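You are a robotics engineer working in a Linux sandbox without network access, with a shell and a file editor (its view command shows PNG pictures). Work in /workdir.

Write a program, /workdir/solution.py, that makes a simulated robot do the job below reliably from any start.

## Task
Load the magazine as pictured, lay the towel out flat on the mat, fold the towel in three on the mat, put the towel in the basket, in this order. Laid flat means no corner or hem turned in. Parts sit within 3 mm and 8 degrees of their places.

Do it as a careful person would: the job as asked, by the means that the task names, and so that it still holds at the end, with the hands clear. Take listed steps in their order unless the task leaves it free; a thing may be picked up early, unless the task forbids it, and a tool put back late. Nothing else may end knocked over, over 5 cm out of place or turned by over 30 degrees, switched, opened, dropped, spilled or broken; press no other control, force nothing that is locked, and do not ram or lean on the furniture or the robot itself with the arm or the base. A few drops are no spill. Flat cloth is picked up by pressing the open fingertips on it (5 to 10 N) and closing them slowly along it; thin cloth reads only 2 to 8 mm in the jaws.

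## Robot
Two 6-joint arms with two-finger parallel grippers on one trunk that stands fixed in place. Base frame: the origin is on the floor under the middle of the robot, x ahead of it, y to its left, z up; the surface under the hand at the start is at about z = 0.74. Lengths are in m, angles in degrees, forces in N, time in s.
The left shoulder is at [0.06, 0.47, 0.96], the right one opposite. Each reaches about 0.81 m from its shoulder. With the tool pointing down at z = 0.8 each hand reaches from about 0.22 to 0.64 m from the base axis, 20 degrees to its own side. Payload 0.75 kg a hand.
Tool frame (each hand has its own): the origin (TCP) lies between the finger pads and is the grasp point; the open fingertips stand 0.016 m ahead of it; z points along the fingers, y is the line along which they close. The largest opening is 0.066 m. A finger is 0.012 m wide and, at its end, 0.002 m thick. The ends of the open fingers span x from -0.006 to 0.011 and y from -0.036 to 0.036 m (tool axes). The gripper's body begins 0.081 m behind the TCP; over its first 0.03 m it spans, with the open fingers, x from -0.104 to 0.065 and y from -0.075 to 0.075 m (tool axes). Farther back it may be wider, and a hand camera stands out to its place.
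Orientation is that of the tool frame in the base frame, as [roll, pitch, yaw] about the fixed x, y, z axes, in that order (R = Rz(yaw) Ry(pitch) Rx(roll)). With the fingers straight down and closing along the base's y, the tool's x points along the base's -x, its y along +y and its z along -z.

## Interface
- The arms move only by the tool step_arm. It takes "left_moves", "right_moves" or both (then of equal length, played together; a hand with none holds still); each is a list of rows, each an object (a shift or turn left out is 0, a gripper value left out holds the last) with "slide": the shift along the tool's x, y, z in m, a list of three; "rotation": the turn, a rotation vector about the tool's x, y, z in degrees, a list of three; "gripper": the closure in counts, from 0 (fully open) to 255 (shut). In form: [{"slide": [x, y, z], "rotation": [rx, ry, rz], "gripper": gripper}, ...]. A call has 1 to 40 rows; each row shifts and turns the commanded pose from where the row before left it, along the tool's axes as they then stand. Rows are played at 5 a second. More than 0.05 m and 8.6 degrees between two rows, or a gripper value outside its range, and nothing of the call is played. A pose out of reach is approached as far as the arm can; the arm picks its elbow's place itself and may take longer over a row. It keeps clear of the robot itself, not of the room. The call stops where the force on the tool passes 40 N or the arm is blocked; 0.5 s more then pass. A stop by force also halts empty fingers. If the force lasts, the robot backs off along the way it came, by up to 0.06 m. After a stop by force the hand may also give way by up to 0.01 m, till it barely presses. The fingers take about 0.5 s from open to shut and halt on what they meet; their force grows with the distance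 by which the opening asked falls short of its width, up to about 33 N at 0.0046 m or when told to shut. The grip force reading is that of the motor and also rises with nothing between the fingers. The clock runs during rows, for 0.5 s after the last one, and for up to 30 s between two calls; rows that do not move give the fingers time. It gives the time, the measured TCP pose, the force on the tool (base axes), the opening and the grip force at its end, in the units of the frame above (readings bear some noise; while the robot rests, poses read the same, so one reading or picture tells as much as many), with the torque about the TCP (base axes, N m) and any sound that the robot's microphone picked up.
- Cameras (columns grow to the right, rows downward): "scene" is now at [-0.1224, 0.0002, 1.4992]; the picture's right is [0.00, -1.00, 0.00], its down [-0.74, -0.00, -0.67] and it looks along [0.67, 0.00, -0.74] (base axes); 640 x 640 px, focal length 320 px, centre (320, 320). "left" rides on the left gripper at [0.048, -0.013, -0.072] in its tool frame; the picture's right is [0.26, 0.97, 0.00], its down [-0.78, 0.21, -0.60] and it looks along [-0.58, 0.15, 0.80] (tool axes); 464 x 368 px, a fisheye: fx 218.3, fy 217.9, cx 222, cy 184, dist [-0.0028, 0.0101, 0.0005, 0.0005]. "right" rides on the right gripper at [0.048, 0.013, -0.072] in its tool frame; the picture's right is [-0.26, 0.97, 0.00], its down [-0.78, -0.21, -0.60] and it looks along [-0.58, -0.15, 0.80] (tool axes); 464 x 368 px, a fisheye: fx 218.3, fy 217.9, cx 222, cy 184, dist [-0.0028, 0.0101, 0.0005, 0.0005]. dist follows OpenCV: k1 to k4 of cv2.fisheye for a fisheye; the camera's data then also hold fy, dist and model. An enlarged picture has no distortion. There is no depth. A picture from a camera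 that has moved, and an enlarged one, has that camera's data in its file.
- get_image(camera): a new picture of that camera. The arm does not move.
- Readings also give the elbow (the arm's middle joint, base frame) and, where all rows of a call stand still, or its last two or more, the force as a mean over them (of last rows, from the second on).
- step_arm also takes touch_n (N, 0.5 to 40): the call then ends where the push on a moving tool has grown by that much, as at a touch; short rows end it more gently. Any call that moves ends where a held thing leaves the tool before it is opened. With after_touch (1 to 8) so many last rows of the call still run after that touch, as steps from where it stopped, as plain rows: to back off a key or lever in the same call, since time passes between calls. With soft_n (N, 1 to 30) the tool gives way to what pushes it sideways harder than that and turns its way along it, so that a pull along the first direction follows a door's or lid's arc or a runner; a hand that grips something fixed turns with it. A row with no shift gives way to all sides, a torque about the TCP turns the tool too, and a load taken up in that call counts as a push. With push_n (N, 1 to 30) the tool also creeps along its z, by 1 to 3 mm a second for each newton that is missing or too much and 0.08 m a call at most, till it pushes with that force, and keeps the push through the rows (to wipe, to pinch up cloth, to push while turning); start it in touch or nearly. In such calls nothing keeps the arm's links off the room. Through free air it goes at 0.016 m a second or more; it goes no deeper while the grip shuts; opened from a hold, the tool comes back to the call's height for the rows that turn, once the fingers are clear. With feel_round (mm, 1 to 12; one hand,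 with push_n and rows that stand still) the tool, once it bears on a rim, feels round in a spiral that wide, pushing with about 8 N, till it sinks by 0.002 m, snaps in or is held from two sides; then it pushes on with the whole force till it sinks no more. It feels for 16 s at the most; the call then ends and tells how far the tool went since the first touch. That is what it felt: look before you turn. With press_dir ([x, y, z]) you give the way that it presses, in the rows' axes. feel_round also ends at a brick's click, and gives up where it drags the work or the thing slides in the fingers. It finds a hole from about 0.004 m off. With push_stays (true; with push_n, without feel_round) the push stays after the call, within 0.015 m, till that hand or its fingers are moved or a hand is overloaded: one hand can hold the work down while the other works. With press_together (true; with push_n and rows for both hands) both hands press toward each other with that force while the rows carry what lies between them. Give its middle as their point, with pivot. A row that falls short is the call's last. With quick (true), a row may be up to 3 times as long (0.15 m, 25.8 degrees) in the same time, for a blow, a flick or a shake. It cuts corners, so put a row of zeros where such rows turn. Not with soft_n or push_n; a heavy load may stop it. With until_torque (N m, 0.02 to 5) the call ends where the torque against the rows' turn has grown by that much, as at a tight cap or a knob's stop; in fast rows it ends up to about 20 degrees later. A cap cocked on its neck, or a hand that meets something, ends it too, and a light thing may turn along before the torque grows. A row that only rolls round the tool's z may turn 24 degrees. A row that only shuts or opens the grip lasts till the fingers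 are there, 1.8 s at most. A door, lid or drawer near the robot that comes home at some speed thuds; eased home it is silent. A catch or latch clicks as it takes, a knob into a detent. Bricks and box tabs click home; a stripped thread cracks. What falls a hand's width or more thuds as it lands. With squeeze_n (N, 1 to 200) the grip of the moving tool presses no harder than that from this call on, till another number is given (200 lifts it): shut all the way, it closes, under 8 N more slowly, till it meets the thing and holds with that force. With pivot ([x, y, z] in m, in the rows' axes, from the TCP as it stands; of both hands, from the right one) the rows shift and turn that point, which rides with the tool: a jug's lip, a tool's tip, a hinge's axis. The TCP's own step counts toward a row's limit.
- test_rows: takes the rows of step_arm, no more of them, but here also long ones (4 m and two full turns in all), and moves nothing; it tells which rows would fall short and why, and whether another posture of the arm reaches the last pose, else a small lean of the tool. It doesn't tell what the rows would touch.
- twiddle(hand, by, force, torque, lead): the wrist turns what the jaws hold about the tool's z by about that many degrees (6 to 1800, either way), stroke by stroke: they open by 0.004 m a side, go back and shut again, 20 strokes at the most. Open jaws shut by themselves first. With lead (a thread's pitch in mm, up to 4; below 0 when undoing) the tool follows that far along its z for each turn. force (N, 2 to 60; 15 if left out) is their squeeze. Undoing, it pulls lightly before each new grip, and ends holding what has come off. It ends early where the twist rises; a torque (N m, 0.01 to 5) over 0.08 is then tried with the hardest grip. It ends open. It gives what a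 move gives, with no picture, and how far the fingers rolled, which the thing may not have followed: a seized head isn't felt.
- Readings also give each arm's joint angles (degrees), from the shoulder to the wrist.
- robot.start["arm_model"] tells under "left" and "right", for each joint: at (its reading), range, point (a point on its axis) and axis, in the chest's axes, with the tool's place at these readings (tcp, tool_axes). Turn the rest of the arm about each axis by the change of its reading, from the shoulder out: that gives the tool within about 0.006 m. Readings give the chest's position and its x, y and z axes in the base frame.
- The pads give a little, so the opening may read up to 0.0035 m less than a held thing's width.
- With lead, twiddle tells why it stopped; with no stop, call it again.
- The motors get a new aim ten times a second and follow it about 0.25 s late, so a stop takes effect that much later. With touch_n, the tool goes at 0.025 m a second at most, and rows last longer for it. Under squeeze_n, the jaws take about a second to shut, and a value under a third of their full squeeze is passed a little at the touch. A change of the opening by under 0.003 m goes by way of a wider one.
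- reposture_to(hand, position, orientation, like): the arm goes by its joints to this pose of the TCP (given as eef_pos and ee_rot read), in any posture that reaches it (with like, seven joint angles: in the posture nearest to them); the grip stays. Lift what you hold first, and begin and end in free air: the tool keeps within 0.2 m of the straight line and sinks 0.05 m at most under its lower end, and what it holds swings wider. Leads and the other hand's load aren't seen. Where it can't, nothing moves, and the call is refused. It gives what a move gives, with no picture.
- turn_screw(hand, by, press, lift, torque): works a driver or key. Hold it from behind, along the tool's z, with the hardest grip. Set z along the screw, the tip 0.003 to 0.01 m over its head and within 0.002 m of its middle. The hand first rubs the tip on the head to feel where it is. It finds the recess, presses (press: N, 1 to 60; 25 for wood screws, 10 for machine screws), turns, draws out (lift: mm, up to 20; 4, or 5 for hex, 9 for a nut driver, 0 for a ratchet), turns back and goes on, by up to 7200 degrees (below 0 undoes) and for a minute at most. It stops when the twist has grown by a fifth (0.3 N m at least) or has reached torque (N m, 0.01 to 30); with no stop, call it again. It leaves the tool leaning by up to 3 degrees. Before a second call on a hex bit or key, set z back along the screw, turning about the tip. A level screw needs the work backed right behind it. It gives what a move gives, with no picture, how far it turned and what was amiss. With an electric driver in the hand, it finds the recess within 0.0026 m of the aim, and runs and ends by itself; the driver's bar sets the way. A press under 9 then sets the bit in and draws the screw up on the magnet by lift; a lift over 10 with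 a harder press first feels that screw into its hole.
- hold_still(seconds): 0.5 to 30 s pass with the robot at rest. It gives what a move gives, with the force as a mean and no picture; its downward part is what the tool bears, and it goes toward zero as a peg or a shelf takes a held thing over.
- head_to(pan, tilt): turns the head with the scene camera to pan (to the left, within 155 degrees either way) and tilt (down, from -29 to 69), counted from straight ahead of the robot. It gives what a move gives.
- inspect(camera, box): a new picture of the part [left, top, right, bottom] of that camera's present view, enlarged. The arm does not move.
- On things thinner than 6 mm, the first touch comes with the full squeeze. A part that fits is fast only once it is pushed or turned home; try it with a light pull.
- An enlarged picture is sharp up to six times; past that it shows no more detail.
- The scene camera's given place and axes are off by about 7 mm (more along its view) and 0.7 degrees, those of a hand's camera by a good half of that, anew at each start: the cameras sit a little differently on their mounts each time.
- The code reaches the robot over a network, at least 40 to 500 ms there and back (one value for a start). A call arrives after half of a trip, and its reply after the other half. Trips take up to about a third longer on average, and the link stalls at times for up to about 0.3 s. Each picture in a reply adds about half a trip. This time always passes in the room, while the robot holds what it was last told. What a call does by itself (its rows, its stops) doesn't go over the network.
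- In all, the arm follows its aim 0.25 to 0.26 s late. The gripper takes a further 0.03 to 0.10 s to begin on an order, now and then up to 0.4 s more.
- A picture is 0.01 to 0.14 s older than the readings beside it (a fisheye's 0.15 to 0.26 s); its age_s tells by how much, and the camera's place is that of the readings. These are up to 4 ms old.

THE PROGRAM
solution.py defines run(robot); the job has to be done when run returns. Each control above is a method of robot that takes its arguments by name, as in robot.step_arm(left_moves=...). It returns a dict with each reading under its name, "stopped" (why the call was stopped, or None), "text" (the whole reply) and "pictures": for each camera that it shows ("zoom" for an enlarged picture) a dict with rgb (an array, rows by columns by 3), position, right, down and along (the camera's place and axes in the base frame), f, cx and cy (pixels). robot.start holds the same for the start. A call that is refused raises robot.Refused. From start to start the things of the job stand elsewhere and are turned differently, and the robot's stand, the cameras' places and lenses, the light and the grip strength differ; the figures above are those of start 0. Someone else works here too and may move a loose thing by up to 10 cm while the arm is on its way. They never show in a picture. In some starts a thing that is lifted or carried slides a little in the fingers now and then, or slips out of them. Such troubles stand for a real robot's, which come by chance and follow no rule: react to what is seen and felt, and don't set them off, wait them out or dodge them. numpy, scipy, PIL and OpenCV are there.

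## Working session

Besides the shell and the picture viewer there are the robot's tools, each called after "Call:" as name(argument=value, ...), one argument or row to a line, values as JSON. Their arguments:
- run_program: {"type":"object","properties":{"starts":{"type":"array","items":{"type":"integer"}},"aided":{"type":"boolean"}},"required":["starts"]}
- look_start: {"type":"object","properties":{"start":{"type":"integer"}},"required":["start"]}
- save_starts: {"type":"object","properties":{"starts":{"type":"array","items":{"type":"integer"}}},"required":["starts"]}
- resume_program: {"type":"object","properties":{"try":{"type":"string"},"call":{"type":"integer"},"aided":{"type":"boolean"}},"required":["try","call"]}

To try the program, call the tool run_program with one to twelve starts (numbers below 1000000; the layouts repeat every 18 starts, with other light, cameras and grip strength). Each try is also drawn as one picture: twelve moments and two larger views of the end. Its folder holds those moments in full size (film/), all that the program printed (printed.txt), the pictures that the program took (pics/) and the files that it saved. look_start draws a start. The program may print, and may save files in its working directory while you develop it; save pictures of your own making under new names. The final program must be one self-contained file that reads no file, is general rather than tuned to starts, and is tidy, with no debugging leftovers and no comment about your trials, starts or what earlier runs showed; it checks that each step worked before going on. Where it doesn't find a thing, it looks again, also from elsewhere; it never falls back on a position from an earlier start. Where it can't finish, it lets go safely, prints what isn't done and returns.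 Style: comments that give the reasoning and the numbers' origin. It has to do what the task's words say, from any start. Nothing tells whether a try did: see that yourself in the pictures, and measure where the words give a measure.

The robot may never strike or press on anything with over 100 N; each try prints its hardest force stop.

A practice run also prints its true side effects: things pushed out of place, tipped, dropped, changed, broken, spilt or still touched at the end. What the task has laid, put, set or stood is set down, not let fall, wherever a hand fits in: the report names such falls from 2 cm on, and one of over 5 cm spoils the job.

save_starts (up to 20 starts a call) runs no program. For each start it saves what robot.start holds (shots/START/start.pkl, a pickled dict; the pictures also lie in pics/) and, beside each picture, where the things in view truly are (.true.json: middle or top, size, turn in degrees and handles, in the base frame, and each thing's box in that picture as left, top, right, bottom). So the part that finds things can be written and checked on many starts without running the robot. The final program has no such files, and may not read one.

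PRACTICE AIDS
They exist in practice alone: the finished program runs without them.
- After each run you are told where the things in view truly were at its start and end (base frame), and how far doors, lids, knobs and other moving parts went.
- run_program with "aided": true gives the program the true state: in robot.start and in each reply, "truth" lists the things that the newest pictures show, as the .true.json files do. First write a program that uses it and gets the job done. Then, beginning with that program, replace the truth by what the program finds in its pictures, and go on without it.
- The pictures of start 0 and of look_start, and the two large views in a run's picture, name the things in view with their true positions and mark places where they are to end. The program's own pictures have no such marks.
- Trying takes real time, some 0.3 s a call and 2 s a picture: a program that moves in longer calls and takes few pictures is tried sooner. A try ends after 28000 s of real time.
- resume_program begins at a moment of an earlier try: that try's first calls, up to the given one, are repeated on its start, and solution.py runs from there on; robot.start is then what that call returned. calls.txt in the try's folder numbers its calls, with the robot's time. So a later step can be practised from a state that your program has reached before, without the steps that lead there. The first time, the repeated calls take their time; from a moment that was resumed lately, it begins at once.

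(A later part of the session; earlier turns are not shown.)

View /workdir/m.png

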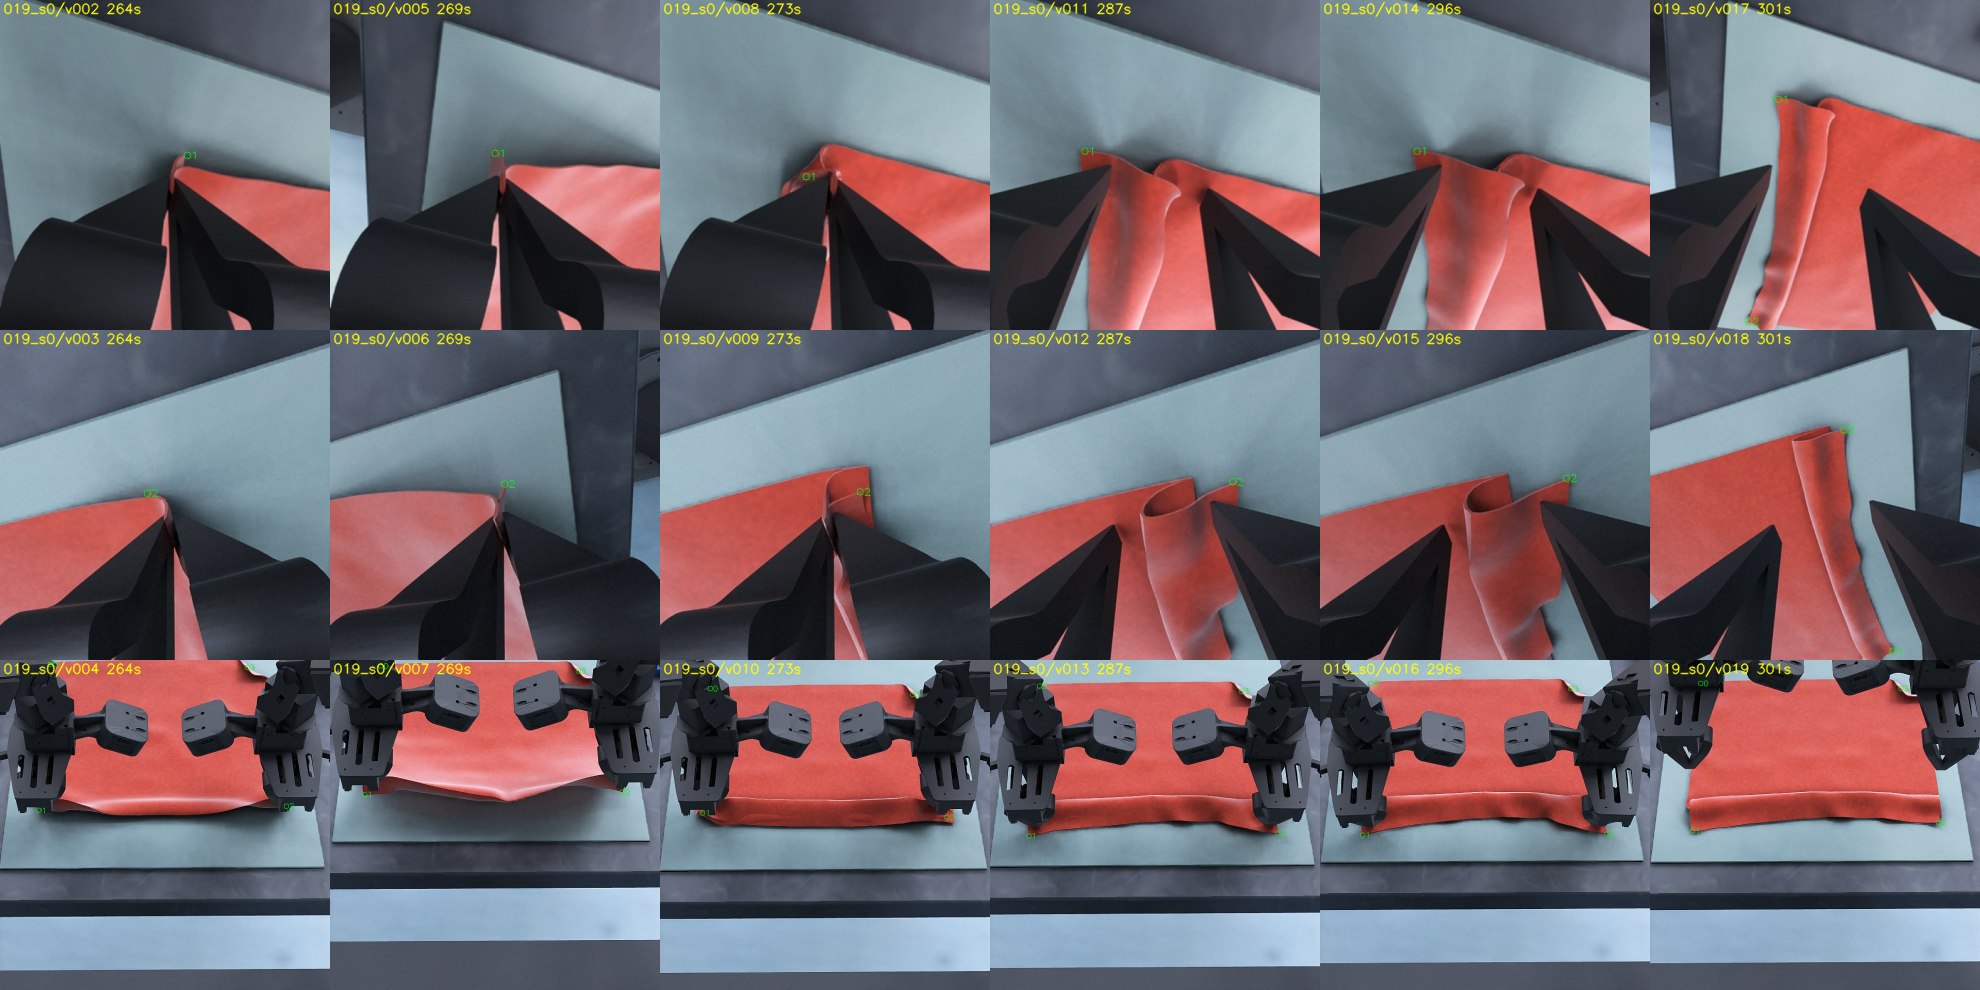

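```bash
cd /workdir; ls; ls dev src; wc -l src/*.py dev/*.py; cat build.sh
```

```text
build.sh
dev
dv.py
fits.pkl
lg.sh
lib.py
m.png
m0.png
m1.png
m2.png
mkstate.py
mont.py
pics
plot.py
runs
sh.py
shots
solution.py
src
start0
t1.py
t10.py
t11.py
t12.py
t13.py
t14.py
t15.py
t16.py
t17.py
t18.py
t2.py
t3.py
t4.py
t5.py
t6.py
t6b.py
t7.py
t8.py
t9.py
dev:
base.py
e1.py
e10.py
e13.py
e14.py
e15.py
e16.py
e17.py
e18.py
e2.py
e3.py
e4.py
e5.py
e6.py
e7.py
e8.py
e9.py
hooks.py
kin0.py
st.py
tr_mag.py
tr_tow.py
vis0.py

src:
a_geometry.py
b_arm.py
c_calibration.py
d_room.py
e_magazine.py
f_towel.py
   194 src/a_geometry.py
   346 src/b_arm.py
   206 src/c_calibration.py
   305 src/d_room.py
   372 src/e_magazine.py
   263 src/f_towel.py
    64 dev/base.py
    23 dev/e1.py
    29 dev/e10.py
    10 dev/e13.py
    35 dev/e14.py
     5 dev/e15.py
    26 dev/e16.py
    33 dev/e17.py
    21 dev/e18.py
    12 dev/e2.py
    25 dev/e3.py
    30 dev/e4.py
    13 dev/e5.py
    27 dev/e6.py
    21 dev/e7.py
    36 dev/e8.py
    27 dev/e9.py
    90 dev/hooks.py
    16 dev/kin0.py
     1 dev/st.py
     4 dev/tr_mag.py
     8 dev/tr_tow.py
    73 dev/vis0.py
  2315 total
#!/bin/bash
# usage: build.sh experiment.py   (dev build)
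cd /workdir; cat src/[a-y]_*.py > lib.py; cat lib.py dev/hooks.py "$@" > solution.py; python3 -c "import ast;ast.parse(open('solution.py').read())"
```

```bash
cd /workdir; cat src/f_towel.py
```

```text
# ----------------------------------------------------------------------------
# Seeing the towel
# ----------------------------------------------------------------------------

TOWEL_SIDE = 0.30               # measured on the mat, laid flat
CLOTH_Z = MAT_Z + 0.002


def redness(rgb):
    r, g, b = np.moveaxis(blur(rgb, 0.7), -1, 0)
    return (r - np.maximum(g, b)) / (r + 25)


class Corner:
    """A point of the towel's outline: its angle, and the two legs with their straight lengths."""

    def __init__(self, outline, index):
        self.point, self.legs, self.lengths = outline[index], [], []
        ahead = np.roll(outline, -index, 0)
        middles = []
        for side in (ahead[:330], ahead[::-1][:330]):
            # A line through the 25 mm next to the tip, extended as far as it stays within 2.5 mm.
            length = 29
            for _ in range(3):
                middle = side[4:length].mean(0)
                leg = np.linalg.svd(side[4:length] - middle, full_matrices=False)[2][0]
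                leg *= np.sign(leg @ (side[length - 1] - side[0]))
                off = np.abs(np.cross(leg, side[4:] - middle)[:, 2]) > 0.0025
                straight = 4 + (off.argmax() if off.any() else len(off))
                length = max(straight, 29)
            middles.append(middle)
            self.legs.append(leg)
            self.lengths.append(straight * 0.001)
        self.angle = np.degrees(np.arccos(np.clip(self.legs[0] @ self.legs[1], -1, 1)))
        self.inward = unit(self.legs[0] + self.legs[1])

    def led_by(self, way):
        """This corner, with the leg first that runs more nearly along `way`."""
        if self.legs[0] @ way < self.legs[1] @ way:
            self.legs, self.lengths = self.legs[::-1], self.lengths[::-1]
        return self

    def is_square(self, leg=0.03):
        return abs(self.angle - 90) < 14 and min(self.lengths) >= leg


class Cloth:
    """The towel's outline on the table, as one picture shows it: a point every millimetre."""

    def __init__(self, view, centre, half, cell=0.001):
        self.plan = plan = Plan(centre, half, cell)
        self.top = plan.draw(view, CLOTH_Z)
        red = cv2.morphologyEx((plan.draw(view, CLOTH_Z, redness(view.rgb)) > 0.2).astype(np.uint8), cv2.MORPH_OPEN, disc(1))
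        found = outlines(red)
        self.area = cv2.contourArea(found[0]) * plan.cell ** 2 if found else 0
        if self.area < 0.0004:
            raise Trouble("the towel is not in sight")
        self.mask = cv2.fillPoly(np.zeros_like(red), found[:1], 1)
        self.centre = plan.points(np.argwhere(self.mask).mean(0)[::-1], CLOTH_Z)
        points = plan.points(ndimage.gaussian_filter1d(found[0].astype(float), 1.2, axis=0, mode="wrap"), CLOTH_Z)
        way = np.r_[0, np.cumsum(norm(np.diff(points, axis=0)))]
        self.outline = np.array([np.interp(np.arange(0, way[-1], 0.001), way, c) for c in points.T]).T
        # Corners are the sharpest outward bends, judged over 12 mm to either side.
        before, after = (unit(np.roll(self.outline, k, 0) - self.outline) for k in (12, -12))
        bend = np.sum(before * after, 1) - 2 * (self.depth(self.outline + 0.006 * unit(before + after)) < 0)
        peaks = (bend > np.cos(np.radians(140))) & (bend == ndimage.maximum_filter1d(bend, 25, mode="wrap"))
        seen = view.inside(view.project(self.outline), 6) & (np.abs(self.outline - centre)[:, :2].max(1) < half - 0.005)
        self.corners = [Corner(self.outline, k) for k in np.flatnonzero(peaks & seen)]

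    def depth(self, points):
        """How far points lie inside the outline; below 0 outside."""
        signed = ndimage.distance_transform_edt(self.mask) - ndimage.distance_transform_edt(1 - self.mask)
        return sample((signed * self.plan.cell).astype(np.float32), self.plan.cells(points))

    def unevenness(self, point, radius):
        """The spread of brightness on the cloth round a point. Flat cloth is evenly lit."""
        inner = cv2.erode(self.mask, disc(4)) > 0
        near = inner & (norm(self.plan.grid(CLOTH_Z) - at_height(point, CLOTH_Z)) < radius)
        return np.log(blur(self.top[..., 0], 1.5)[near] + 10).std() if near.sum() > 20 else 1.0

    def farthest(self, measure):
        """The corner at the outline's greatest value of a measure."""
        index = int(np.argmax(measure(self.outline)))
        near = [corner for corner in self.corners if norm(corner.point - self.outline[index]) < 0.012]
        return near[0] if near else Corner(self.outline, index)


# ----------------------------------------------------------------------------
# Handling the towel
# ----------------------------------------------------------------------------

PINCH = 0.036                   # the opening that a pinch starts from
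MARGIN = 0.007                  # from a finger end's middle to the hem: half its width and 1 mm


class Grip:
    """How a hand has pinched the cloth."""

    def __init__(self, R, opening, inward):
        self.R, self.opening = R, opening
        # The closing direction, from the finger on the towel's side to the one at its edge.
        self.outward = unit(at_height(R[:, 1], 0)) * -np.sign(R[:, 1] @ inward)


class Hands:
    """Pinching, carrying and laying cloth."""

    def __init__(self, rig, room):
        self.rig, self.room, self.mat = rig, room, room.mat
        self.left, self.right = rig.arms
        self.grips = {}

    def other(self, arm):
        return self.right if arm is self.left else self.left

    def surface(self, p):
        return at_height(p, MAT_Z if self.mat.outside(p) < 0 else TABLE_Z)

    def see(self):
        """The towel as the head sees it: first found, then enlarged."""
        rough = Cloth(self.rig.look(), self.mat.centre * [1, 0, 1] + [0, -0.1, 0], 0.65, 0.003)
        low, high = rough.outline.min(0), rough.outline.max(0)
        centre, half = (low + high) / 2, (high - low).max() / 2 + 0.03
        return Cloth(self.rig.look_over(centre, half), centre, half + 0.02)

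    def stance(self, arm, p, closing, slack=0, opening=PINCH):
        """Tool axes for level jaws that close along the heading `closing`, give or take `slack`
        degrees, as upright as reach and room allow; None if there are none."""
        outward, options = heading(p - arm.shoulder), []
        for lean in range(0, 49, 4):
            for off in range(-slack, slack + 1, 15):
                for yaw in (closing + off + 90, closing + off - 90):
                    options.append((lean + 0.5 * abs(off) + 0.1 * abs(wrap(yaw - outward)), yaw, lean))
        for _, yaw, lean in sorted(options):
            R = pointing(yaw, lean)
            if (all(arm.reaches(p + step, R) for step in (0.015 * direction(outward), 0.05 * UP))
                    and abs(arm.solve(p, R)[4]) > np.radians(8) and self.room.clearance(p, R, opening) > 0.004):
                return R
        return None

    def holds(self, arm):
        """Thin cloth reads 2 to 8 mm in the jaws, and empty jaws 0."""
        return 0.0008 < arm.opening < 0.016

    def hover(self, arm, p, R):
        """Bring an empty hand over a place and look at the cloth there."""
        travel(self.rig, self.room, arm, p + 0.05 * UP, R, MAX_OPENING, TABLE_Z + 0.11)
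        return Cloth(self.rig.close_up(arm, p, 0.085), p, 0.075)

    def pinch(self, arm, p, grip):
        """Pinch the cloth at p from above, and lift it 2 cm. The finger on the towel's side
        stays where it is, so that the rest of the towel is not pulled."""
        rig, p = self.rig, self.surface(p) + (0.004 + 0.006 * norm(grip.R[:2, 2])) * UP
        shift = -grip.opening / 2 * grip.outward
        rig.go(arm, p + 0.012 * UP, grip.R, speed=0.08, opening=grip.opening)
        rig.go(arm, p, speed=0.03)
        rig.stroke(arm, 0.0, shift, 7)
        rig.go(arm, p + shift + 0.02 * UP, grip.R, speed=0.06, rest=1)
        if self.holds(arm):
            self.grips[arm] = grip
        return self.holds(arm)

    def take(self, arm, corner, closing=None, slack=90, along=0.0):
        """Pinch a corner, as the hand's own camera sees it, or its first leg `along` from it.
        Each new attempt takes more cloth."""
        closing = heading(corner.inward) if closing is None else closing

        def place(R, opening):
            if abs(corner.angle - 90) > 25 and not along:
                return corner.point + (MARGIN + opening / 2) * corner.inward
            across = unit(corner.legs[1] - (corner.legs[1] @ corner.legs[0]) * corner.legs[0])
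            insets = [abs(leg @ R[:, 1]) * opening / 2 + MARGIN for leg in (corner.legs[0], across)]
            return corner.point + max(insets[0], along) * corner.legs[0] + insets[1] * (across if along else corner.legs[1])

        for opening in (PINCH, PINCH + 0.01, PINCH + 0.02):
            R = self.stance(arm, self.surface(place(pointing(closing + 90), opening)), closing, slack, opening)
            if R is None:
                return False
            seen = self.hover(arm, place(R, opening), R).corners
            near = [c for c in seen if norm(c.point - corner.point) < 0.03 and c.inward @ corner.inward > 0.7]
            if near:
                corner = min(near, key=lambda c: norm(c.point - corner.point)).led_by(corner.legs[0])
            if self.pinch(arm, place(R, opening), Grip(R, opening, corner.inward)):
                return True
        return False

    def let_go(self, *arms, smooth=False):
        """Set the held cloth down, open the fingers and rise. With `smooth` the outer finger
        strokes the pleat flat, the way it gathered it."""
        rig = self.rig
        rig.move({arm: [(self.surface(arm.aim()[0]) + 0.006 * UP, arm.aim()[1])] for arm in arms}, speed=0.05)
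        for arm in arms:
            grip = self.grips.pop(arm)
            if smooth:
                outward = unit(at_height(arm.aim()[1] @ grip.R.T @ grip.outward, 0))
                rig.stroke(arm, grip.opening + 0.006, (grip.opening / 2 + 0.003) * outward, 4)
        if not smooth:
            rig.grip(arms, PINCH, rows=2, rest=1)
        above = {arm: [(arm.aim()[0] + 0.05 * UP, arm.leaned_out(arm.aim()[0] + 0.05 * UP, arm.aim()[1]))] for arm in arms}
        if rig.move(above, speed=0.08):
            rig.move(above, speed=0.08)

    def reaching(self, arm, p, R=None, lean=0):
        """A pose at p with axes R, leaned away from the shoulder as far as it takes to get there."""
        R = arm.leaned_out(p, pointing(heading(p - arm.shoulder), lean) if R is None else R, 96 - lean)
        if R is None:
            raise OutOfReach("the %s arm cannot hold the towel there" % arm.name)
        return p, R

    def trail(self, arm, twist=0):
        """Let the towel hang from one hand, then lay it along the front of the table while
        moving to that hand's side. The corner farthest from the grip ends up trailing."""
        rig, p = self.rig, arm.aim()[0]
        # The lane passes in front of the magazine and the basket, and in sight beyond the trunk.
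        lane = max(self.mat.centre[0] - 0.12, 0.32 if arm is self.left else 0.36)
        end = 0.30 if arm is self.left else -0.34
        rig.move({arm: [self.reaching(arm, at_height(p, TABLE_Z + 0.15))]}, speed=0.15, swing=True)
        span = min(0.48, abs(end - arm.shoulder[1] + arm.side * np.sqrt(0.77 ** 2 - (lane - arm.shoulder[0]) ** 2)))
        path = []
        for forward, height in slope(span, 0.38):
            q = np.array([lane, end - arm.side * forward, TABLE_Z + 0.02 + height])
            path.append(self.reaching(arm, q, pointing(heading(q - arm.shoulder), 140 * height) @ rot_z(np.radians(twist))))
        over = self.reaching(arm, np.array([lane + 0.03, (p[1] + path[0][0][1]) / 2, TABLE_Z + 0.44]), lean=55)
        rig.move({arm: [over, path[0]]}, speed=0.2, swing=True, rest=4)
        rig.move({arm: path[1:]}, speed=0.15)

    def spread(self, middle, width, drop, way, axes=None):
        """With the towel in both hands, `width` apart: let it hang, then lay it away from the robot
        (way 1) or towards it (-1), till the hands stand on either side of `middle`.
        `axes` are those that the hands are to keep."""
        rig, (ahead, across) = self.rig, self.mat.axes

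        def poses(p, height):
            return {arm: self.reaching(arm, at_height(p + arm.side * width / 2 * across, MAT_Z + height), axes and axes[arm])
                    for arm in rig.arms}

        def through(stages, **options):
            rig.move({arm: [stage[arm] for stage in stages] for arm in rig.arms}, **options)

        # The run-up ends where the hanging towel would meet the card or the trunk, or the arms end.
        room = 0.20 - self.mat.local(middle)[0] if way < 0 else middle[0] - 0.23
        for span in np.arange(min(room, drop + 0.07), 0.15, -0.01):
            try:
                stages = [poses(middle - way * back * ahead, 0.015 + height) for back, height in slope(span, drop)]
                break
            except OutOfReach:
                continue
        else:
            raise OutOfReach("the towel cannot be laid there")
        through([{arm: self.reaching(arm, at_height(arm.aim()[0], TABLE_Z + 0.12), axes and arm.aim()[1]) for arm in rig.arms}],
                speed=0.12, swing=axes is None)
        through([poses(middle - way * span / 2 * ahead, drop + 0.09)], speed=0.15, rest=3)
        rig.look_at([middle + [-way * span / 2, 0.25, drop + 0.15], middle + [-way * span / 2, -0.25, 0]])
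        through(stages[:1], speed=0.15, rest=4)
        through(stages[1:], speed=0.12)


def slope(span, drop):
    """(distance to go, height) along a run that lays hanging cloth down. The hand must go
    sideways faster than it sinks, or the cloth piles up under it; the last 3 cm pull it taut."""
    return [(0.03 + (span - 0.03) * share, drop * share) for share in (1, 0.75, 0.5, 0.25, 0)] + [(0, 0)]
```

```bash
cd /workdir; cat src/b_arm.py
```

```text
# ----------------------------------------------------------------------------
# The arms
# ----------------------------------------------------------------------------

# All poses below are those of the point between the finger ends. In the tool's axes the
# ends stand 0.016 ahead of the TCP and span x from -0.006 to 0.011 (robot's data).
FINGER_END = np.array([0.0025, 0.0, 0.016])
CAMERA_MOUNT = np.array([0.0483, -0.0128, -0.0724])     # the left hand's; the right's is mirrored
MAX_OPENING = 0.066
ROW_TIME = 0.2


class Arm:
    """Kinematics of one arm, and the errors that lie between its readings and its true pose.

    Joint angles are in radians and signed alike for both arms, so that the tool's axes are
    Rz(a0) Ry(a1 + a2) Rz(a3) Ry(a4) Rz(a5).
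    """

    def __init__(self, name, start):
        model = start["arm_model"][name]
        used = [0, 1, 3, 4, 5, 6]           # the model's third joint is a fixed dummy
        self.name, self.side = name, 1 if name == "left" else -1
        self.signs = np.array([-self.side, 1, 1, -self.side, 1, -self.side])
        self.limits = np.sort(np.radians(np.array(model["range"])[used]) * self.signs[:, None], axis=1)
        shoulder, elbow, wrist = (np.array(model["point"][j]) for j in (1, 3, 5))
        self.shoulder = shoulder + start["chest position"]
        self.upper, self.fore = norm(elbow - shoulder), norm(wrist - elbow)
        self.hand = norm(np.array(model["tcp"]) - wrist)
        # The upper arm is cranked: it leans further than the shoulder's angle says.
        forward = direction(self.signs[0] * model["at"][0])
        self.crank = (np.arctan2((elbow - shoulder) @ forward, (elbow - shoulder)[2])
                      - np.radians(model["at"][1]))
        # Stay 12 degrees short of the stretched elbow, where small errors have no answer.
        self.limits[2, 0] = self.crank + np.radians(12)
        self.offsets = np.zeros(6)          # true minus read joint angles
        self.shift = np.zeros(3)            # the shoulder's error in the mat's frame
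        self.mount = np.zeros(6)            # the camera's error on its mount (shift, turn)
        # The TCP's reading is about a millimetre off the place that is given for the camera
        # on its mount; it is brought into line with that.
        self.bias, self.camera = np.zeros(3), View(start["pictures"][name])
        self.read(start)
        self.bias = self.tcp[0] + self.tcp[1] @ (CAMERA_MOUNT * [1, self.side, 1]) - self.camera.p
        self.read(start)
        # From here on this is the camera in the tool's axes.
        self.camera.p, self.camera.R = CAMERA_MOUNT * [1, self.side, 1] - FINGER_END, self.tcp[1].T @ self.camera.R
        self.command = self.chain(self.joints)[:2]      # the pose that the rows build on
        self.goal = self.joints + self.offsets          # the true joints last aimed for
        self.drift = np.zeros(6)            # the way each joint last moved, -1 to 1
        self.trim = np.zeros(6)             # what fine positioning has added to the command

    def read(self, reply):
        coarse = np.radians(np.delete(reply[self.name + "_joint angles"], 2)) * self.signs
        R = Rotation.from_euler("xyz", reply[self.name + "_ee_rot"], degrees=True).as_matrix()
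        self.tcp = reply[self.name + "_eef_pos"] - self.bias, R
        # The pose is read more finely than the joints: one least-squares step carries that over.
        p, R_coarse, axes, points = self.chain(coarse)
        jacobian = np.vstack([np.cross(axes, p - points).T / 1e-4, axes.T / 1e-3, np.eye(6) / 1e-3])
        error = np.r_[(self.tcp[0] - p) / 1e-4, turn_vector(R @ R_coarse.T) / 1e-3, np.zeros(6)]
        self.joints = coarse + np.linalg.lstsq(jacobian, error, rcond=None)[0]
        self.opening = reply[self.name + "_grip_width"]
        self.force = np.array(reply[self.name + "_contact_force"], float)

    def chain(self, a):
        """TCP, tool axes, and each joint's axis with a point on it."""
        waist = rot_z(a[0])
        fore = waist @ rot_y(a[1] + a[2])
        rolled = fore @ rot_z(a[3])
        R = rolled @ rot_y(a[4]) @ rot_z(a[5])
        elbow = self.shoulder + self.upper * (waist @ rot_y(a[1] + self.crank))[:, 2]
        wrist = elbow + self.fore * fore[:, 2]
        axes = np.array([UP, waist[:, 1], waist[:, 1], fore[:, 2], rolled[:, 1], R[:, 2]])
        points = np.array([self.shoulder, self.shoulder, elbow, wrist, wrist, wrist])
        return wrist + self.hand * R[:, 2], R, axes, points

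    def pose_of(self, true_joints):
        p, R = self.chain(true_joints)[:2]
        return p + self.shift + R @ FINGER_END, R

    def pose(self):
        """Where the finger ends truly are."""
        return self.pose_of(self.joints + self.offsets)

    def aim(self):
        """Where the finger ends were last sent."""
        return self.pose_of(self.goal)

    def solve(self, p, R, near=None):
        """True joints for a pose. The wrist's posture is the one nearest to `near`;
        without it, the one with the forearm rolled least."""
        reach = np.asarray(p, float) - R @ FINGER_END - self.hand * R[:, 2] - self.shift - self.shoulder
        cosine = (reach @ reach - self.upper ** 2 - self.fore ** 2) / (2 * self.upper * self.fore)
        if abs(cosine) >= 1:
            raise OutOfReach("the %s arm is too short" % self.name)
        bend = np.arccos(cosine)
        lean = (np.arctan2(norm(reach[:2]), reach[2])
                - np.arctan2(self.fore * np.sin(bend), self.upper + self.fore * cosine))
        waist = np.arctan2(reach[1], reach[0])
        W = (rot_z(waist) @ rot_y(lean + bend)).T @ R
        a = np.array([waist, lean - self.crank, bend + self.crank, np.arctan2(W[1, 2], W[0, 2]),
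                      np.arccos(np.clip(W[2, 2], -1, 1)), np.arctan2(W[2, 1], -W[2, 0])])
        both = a, wrap(a * [1, 1, 1, 1, -1, 1] + [0, 0, 0, np.pi, 0, np.pi], 2 * np.pi)
        if near is None:
            a = min(both, key=lambda b: abs(b[3]))
        else:
            a = min((near + wrap(b - near, 2 * np.pi) for b in both), key=lambda b: norm(b - near))
        # Four degrees are kept free for the friction allowance.
        margin = np.radians([4, 4, 0, 4, 4, 4])
        if np.any(a - self.offsets < self.limits[:, 0] + margin) or np.any(a - self.offsets > self.limits[:, 1] - margin):
            raise OutOfReach("a joint of the %s arm is at its end" % self.name)
        return a

    def reaches(self, p, R):
        try:
            self.solve(p, R)
        except OutOfReach:
            return False
        return True

    def leaned_out(self, p, R, most=50):
        """R with the fingers leaned away from the shoulder just enough to reach p, or None.
        1 cm of reach is kept in hand for corrections."""
        outward = unit(at_height(p - self.shoulder, 0))
        for lean in range(0, most + 1, 2):
            leaned = turn(np.radians(lean) * np.cross(outward, UP)) @ R
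            if self.reaches(p + 0.01 * outward, leaned):
                return leaned
        return None

    def lag(self, a, drift):
        """Command minus resting angle for joints that have moved the way `drift` says.

        A joint sags under the weight beyond it (link masses estimated from the arm's size) and
        sticks within a band that grows with that load. The degrees below are a linear fit of
        the resting errors to that torque and the direction of approach.
        """
        p, R, axes, points = self.chain(a)
        weights = [(0.8, (points[1] + points[2]) / 2), (0.7, (points[2] + points[3]) / 2), (0.9, p - 0.13 * R[:, 2])]
        load = np.array([sum(9.81 * mass * (axes[j] @ np.cross(points[j] - centre, UP))
                             for mass, centre in weights[min(max(j, 1), 3) - 1:]) for j in range(6)])
        middle = np.array([0, -0.09, -0.34, 0, 0.05, 0]) - [0, 0.183, 0, 2.0, 0.7, 0] * load
        band = np.array([0.15, 0.5, 0.37, 0.05, 0.17, 0.15]) + [0, 0.085, 0, 0, 0, 0] * np.abs(load)
        return np.radians(middle + drift * band)

    def command_for(self, true_joints, drift):
        """The TCP command that brings the arm to rest at these joints."""
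        a = true_joints - self.offsets + self.lag(true_joints, drift) + self.trim
        a[2] = max(a[2], self.crank + np.radians(9))
        return self.chain(a)[:2]

    def place_camera(self, p, R, joints, errors=None):
        """A hand camera's true place and axes from those that were read at `joints`."""
        offsets, shift, mount = errors or (self.offsets, self.shift, self.mount)
        (p0, R0), (p1, R1) = self.chain(joints)[:2], self.chain(joints + offsets)[:2]
        change = R1 @ R0.T
        return p1 + shift + change @ (p + R @ mount[:3] - p0), change @ R @ turn(mount[3:])


def rows_between(start, end, count):
    """`count` equal rows that carry the commanded pose from `start` to `end`."""
    (p0, R), (p1, R1) = start, end
    spin = turn_vector(R.T @ R1) / count
    rows = []
    for _ in range(count):
        rows.append({"slide": (R.T @ (p1 - p0) / count).tolist(), "rotation": np.degrees(spin).tolist()})
        R = R @ turn(spin)
    return rows


def closure(opening):
    """Gripper counts for an opening in metres."""
    return int(np.clip(round(255 * (1 - opening / MAX_OPENING)), 0, 255))


class Rig:
    """The robot, moved and seen in true coordinates."""

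    def __init__(self, robot):
        self.robot = robot
        self.left, self.right = Arm("left", robot.start), Arm("right", robot.start)
        self.arms = (self.left, self.right)
        self.scene = None                   # the latest whole picture of the head's camera
        self.head_fix = np.zeros(3), np.eye(3)
        self.reply = robot.start

    def take(self, reply):
        self.reply = reply
        for arm in self.arms:
            arm.read(reply)
        return reply

    # --- motion ---

    def anchor(self, arm):
        """Make the commanded pose known again, by sending the arm to where it is."""
        joints, arm.trim = arm.joints + arm.offsets, np.zeros(6)
        p, R = arm.command_for(joints, np.zeros(6))
        self.take(self.robot.reposture_to(
            hand=arm.name, position=p.tolist(),
            orientation=Rotation.from_matrix(R).as_euler("xyz", degrees=True).tolist(),
            like=np.insert(np.degrees(arm.joints * arm.signs), 2, 0).tolist()))
        arm.command, arm.goal, arm.drift = (p, R), joints, np.zeros(6)

    def leg(self, arm, start, end, count, swing):
        """True joints along one leg: a straight line, or with `swing` even turns of the joints."""
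        shares = np.arange(1, count + 1) / count
        if swing:
            return [start + share * (arm.solve(*end) - start) for share in shares]
        p0, R0 = arm.pose_of(start)
        spin = turn_vector(R0.T @ end[1])
        path = [start]
        for share in shares:
            path.append(arm.solve(p0 + share * (end[0] - p0), R0 @ turn(share * spin), path[-1]))
        return path[1:]

    def move(self, paths, speed=0.2, swing=False, opening=None, rest=0, **options):
        """Take arms through their waypoints (p, R) in step; returns why it stopped, or None.

        `opening` is set at the start, and `rest` rows stand still at the end.
        """
        tracks = {arm: [arm.goal] for arm in paths}
        for index in range(len(next(iter(paths.values())))):
            ends = {arm: (np.asarray(path[index][0], float), path[index][1]) for arm, path in paths.items()}
            count = 1
            for arm, end in ends.items():
                start = tracks[arm][-1]
                sweep = np.abs(self.leg(arm, start, end, 1 if swing else 6, swing)[-1] - start).max()
                # 7 degrees a row keep every joint within its speed.
                count = max(count, norm(end[0] - arm.pose_of(start)[0]) / (speed * ROW_TIME), np.degrees(sweep) / 7)
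            for arm, end in ends.items():
                tracks[arm] += self.leg(arm, tracks[arm][-1], end, int(np.ceil(count)), swing)
        for arm, track in tracks.items():
            if np.abs(track[-1] - track[0]).max() > np.radians(8):
                arm.trim = np.zeros(6)      # it holds only near the place where it was found
        openings = [opening] + [None] * (len(track) - 2)
        return self.play({arm: track[1:] for arm, track in tracks.items()}, openings, rest, **options)

    def go(self, arm, p, R=None, **options):
        return self.move({arm: [(p, arm.aim()[1] if R is None else R)]}, **options)

    def play(self, tracks, openings, rest, **options):
        """Turn joint tracks into rows, with an allowance for each joint's friction, and play them."""
        rows = {arm: [] for arm in tracks}
        now = {arm: (arm.command, arm.goal, arm.drift) for arm in tracks}
        for index, opening in enumerate(openings):
            following, parts = {}, 1
            for arm, track in tracks.items():
                command, goal, drift = now[arm]
                # A joint counts as having turned round after a quarter of a degree.
                drift = np.clip(drift + np.degrees(track[index] - goal) / 0.125, -1, 1)
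                target = arm.command_for(track[index], drift)
                following[arm] = target, track[index], drift
                parts = max(parts, norm(target[0] - command[0]) / 0.049,
                            np.degrees(norm(turn_vector(command[1].T @ target[1]))) / 8.4)
            for arm in tracks:
                new = rows_between(now[arm][0], following[arm][0], int(np.ceil(parts)))
                if opening is not None:
                    new[0]["gripper"] = closure(opening[arm] if isinstance(opening, dict) else opening)
                rows[arm] += new
            now = following
        for arm in tracks:
            rows[arm] += [{"slide": [0.0, 0.0, 0.0]}] * rest
        total = len(rows[arm])
        size = int(np.ceil(total / np.ceil(total / 40)))
        for first in range(0, total, size):
            reply = self.take(self.robot.step_arm(
                **{arm.name + "_moves": rows[arm][first:first + size] for arm in tracks}, **options))
            short = [text for key, text in reply.items() if "short" in key]
            if reply["stopped"] or short:
                for arm in tracks:
                    self.anchor(arm)
                return reply["stopped"] or short[0]
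        for arm in tracks:
            arm.command, arm.goal, arm.drift = now[arm]
        return None

    def correct(self, arm):
        """Add what each joint still lacks to its command; good while they go on the same way."""
        arm.trim += np.clip(arm.goal - arm.offsets - arm.joints, -0.01, 0.01)

    def grip(self, arms, opening, rows=1, rest=2, **options):
        """Change the opening evenly over some rows while the arms hold their aim."""
        starts = {arm: arm.opening for arm in arms}
        openings = [{arm: starts[arm] + (opening - starts[arm]) * (k + 1) / rows for arm in arms} for k in range(rows)]
        return self.play({arm: [arm.goal] * rows for arm in arms}, openings, rest, **options)

    def stroke(self, arm, opening, shift, force):
        """Press the finger ends down with `force`, then change the opening in 2 s while the hand
        shifts. This is the task's way to pinch cloth, and, opening, it smooths the pleat out again."""
        first = arm.opening
        for _ in range(3):      # the robot may stop early, when cloth slips between the jaws
            share = np.clip((arm.opening - opening) / (first - opening), 0.1, 1)
            counts = np.linspace(closure(arm.opening), closure(opening), int(np.ceil(10 * share)) + 1).astype(int)
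            slide = (arm.tcp[1].T @ shift * share / (len(counts) - 1)).tolist()
            rows = ([{"slide": [0.0, 0.0, 0.0]}] * 6 + [{"slide": slide, "gripper": int(count)} for count in counts[1:]]
                    + [{"slide": [0.0, 0.0, 0.0]}] * 3)
            reply = self.take(self.robot.step_arm(**{arm.name + "_moves": rows}, push_n=force,
                                                  press_dir=(arm.tcp[1].T @ -UP).tolist()))
            if not reply["stopped"]:
                break
        self.anchor(arm)

    # --- pictures ---

    def _correct(self, view, arm):
        if arm is None:
            view.p, view.R = view.p + self.head_fix[0], self.head_fix[1] @ view.R
        else:
            view.raw = view.p, view.R, arm.joints
            view.p, view.R = arm.place_camera(*view.raw)
        return view

    def look(self, arm=None):
        """A whole picture from a hand's camera, or without an arm from the head's."""
        name = arm.name if arm else "scene"
        view = self._correct(View(self.robot.get_image(camera=name)["pictures"][name]), arm)
        if arm is None:
            self.scene = view
        return view

    def enlarge(self, box, arm=None):
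        reply = self.robot.inspect(camera=arm.name if arm else "scene", box=[int(round(b)) for b in box])
        return self._correct(View(reply["pictures"]["zoom"]), arm)

    def look_at(self, points):
        """The head's enlarged picture of the smallest square that shows all these points."""
        pixels = self.scene.project(points)
        low, high = pixels.min(0), pixels.max(0)
        width = self.scene.rgb.shape[1]
        half = min((high - low).max() / 2, width / 2)
        centre = np.clip((low + high) / 2, half, width - half)
        return self.enlarge([*(centre - half), *(centre + half)])

    def look_over(self, centre, half):
        """The head's enlarged picture of a level square."""
        return self.look_at(Rectangle(centre, 0, [2 * half, 2 * half]).corners())

    def close_up(self, arm, point, radius):
        """A hand's enlarged picture of the space around a point."""
        p, R = arm.pose()
        point = R.T @ (point - p)
        half = min(arm.camera.f[0] * radius / norm(point - arm.camera.p), 150)
        centre = np.clip(arm.camera.project(point), half, np.array(arm.camera.rgb.shape[1::-1]) - half)
        return self.enlarge([*(centre - half), *(centre + half)], arm)
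```

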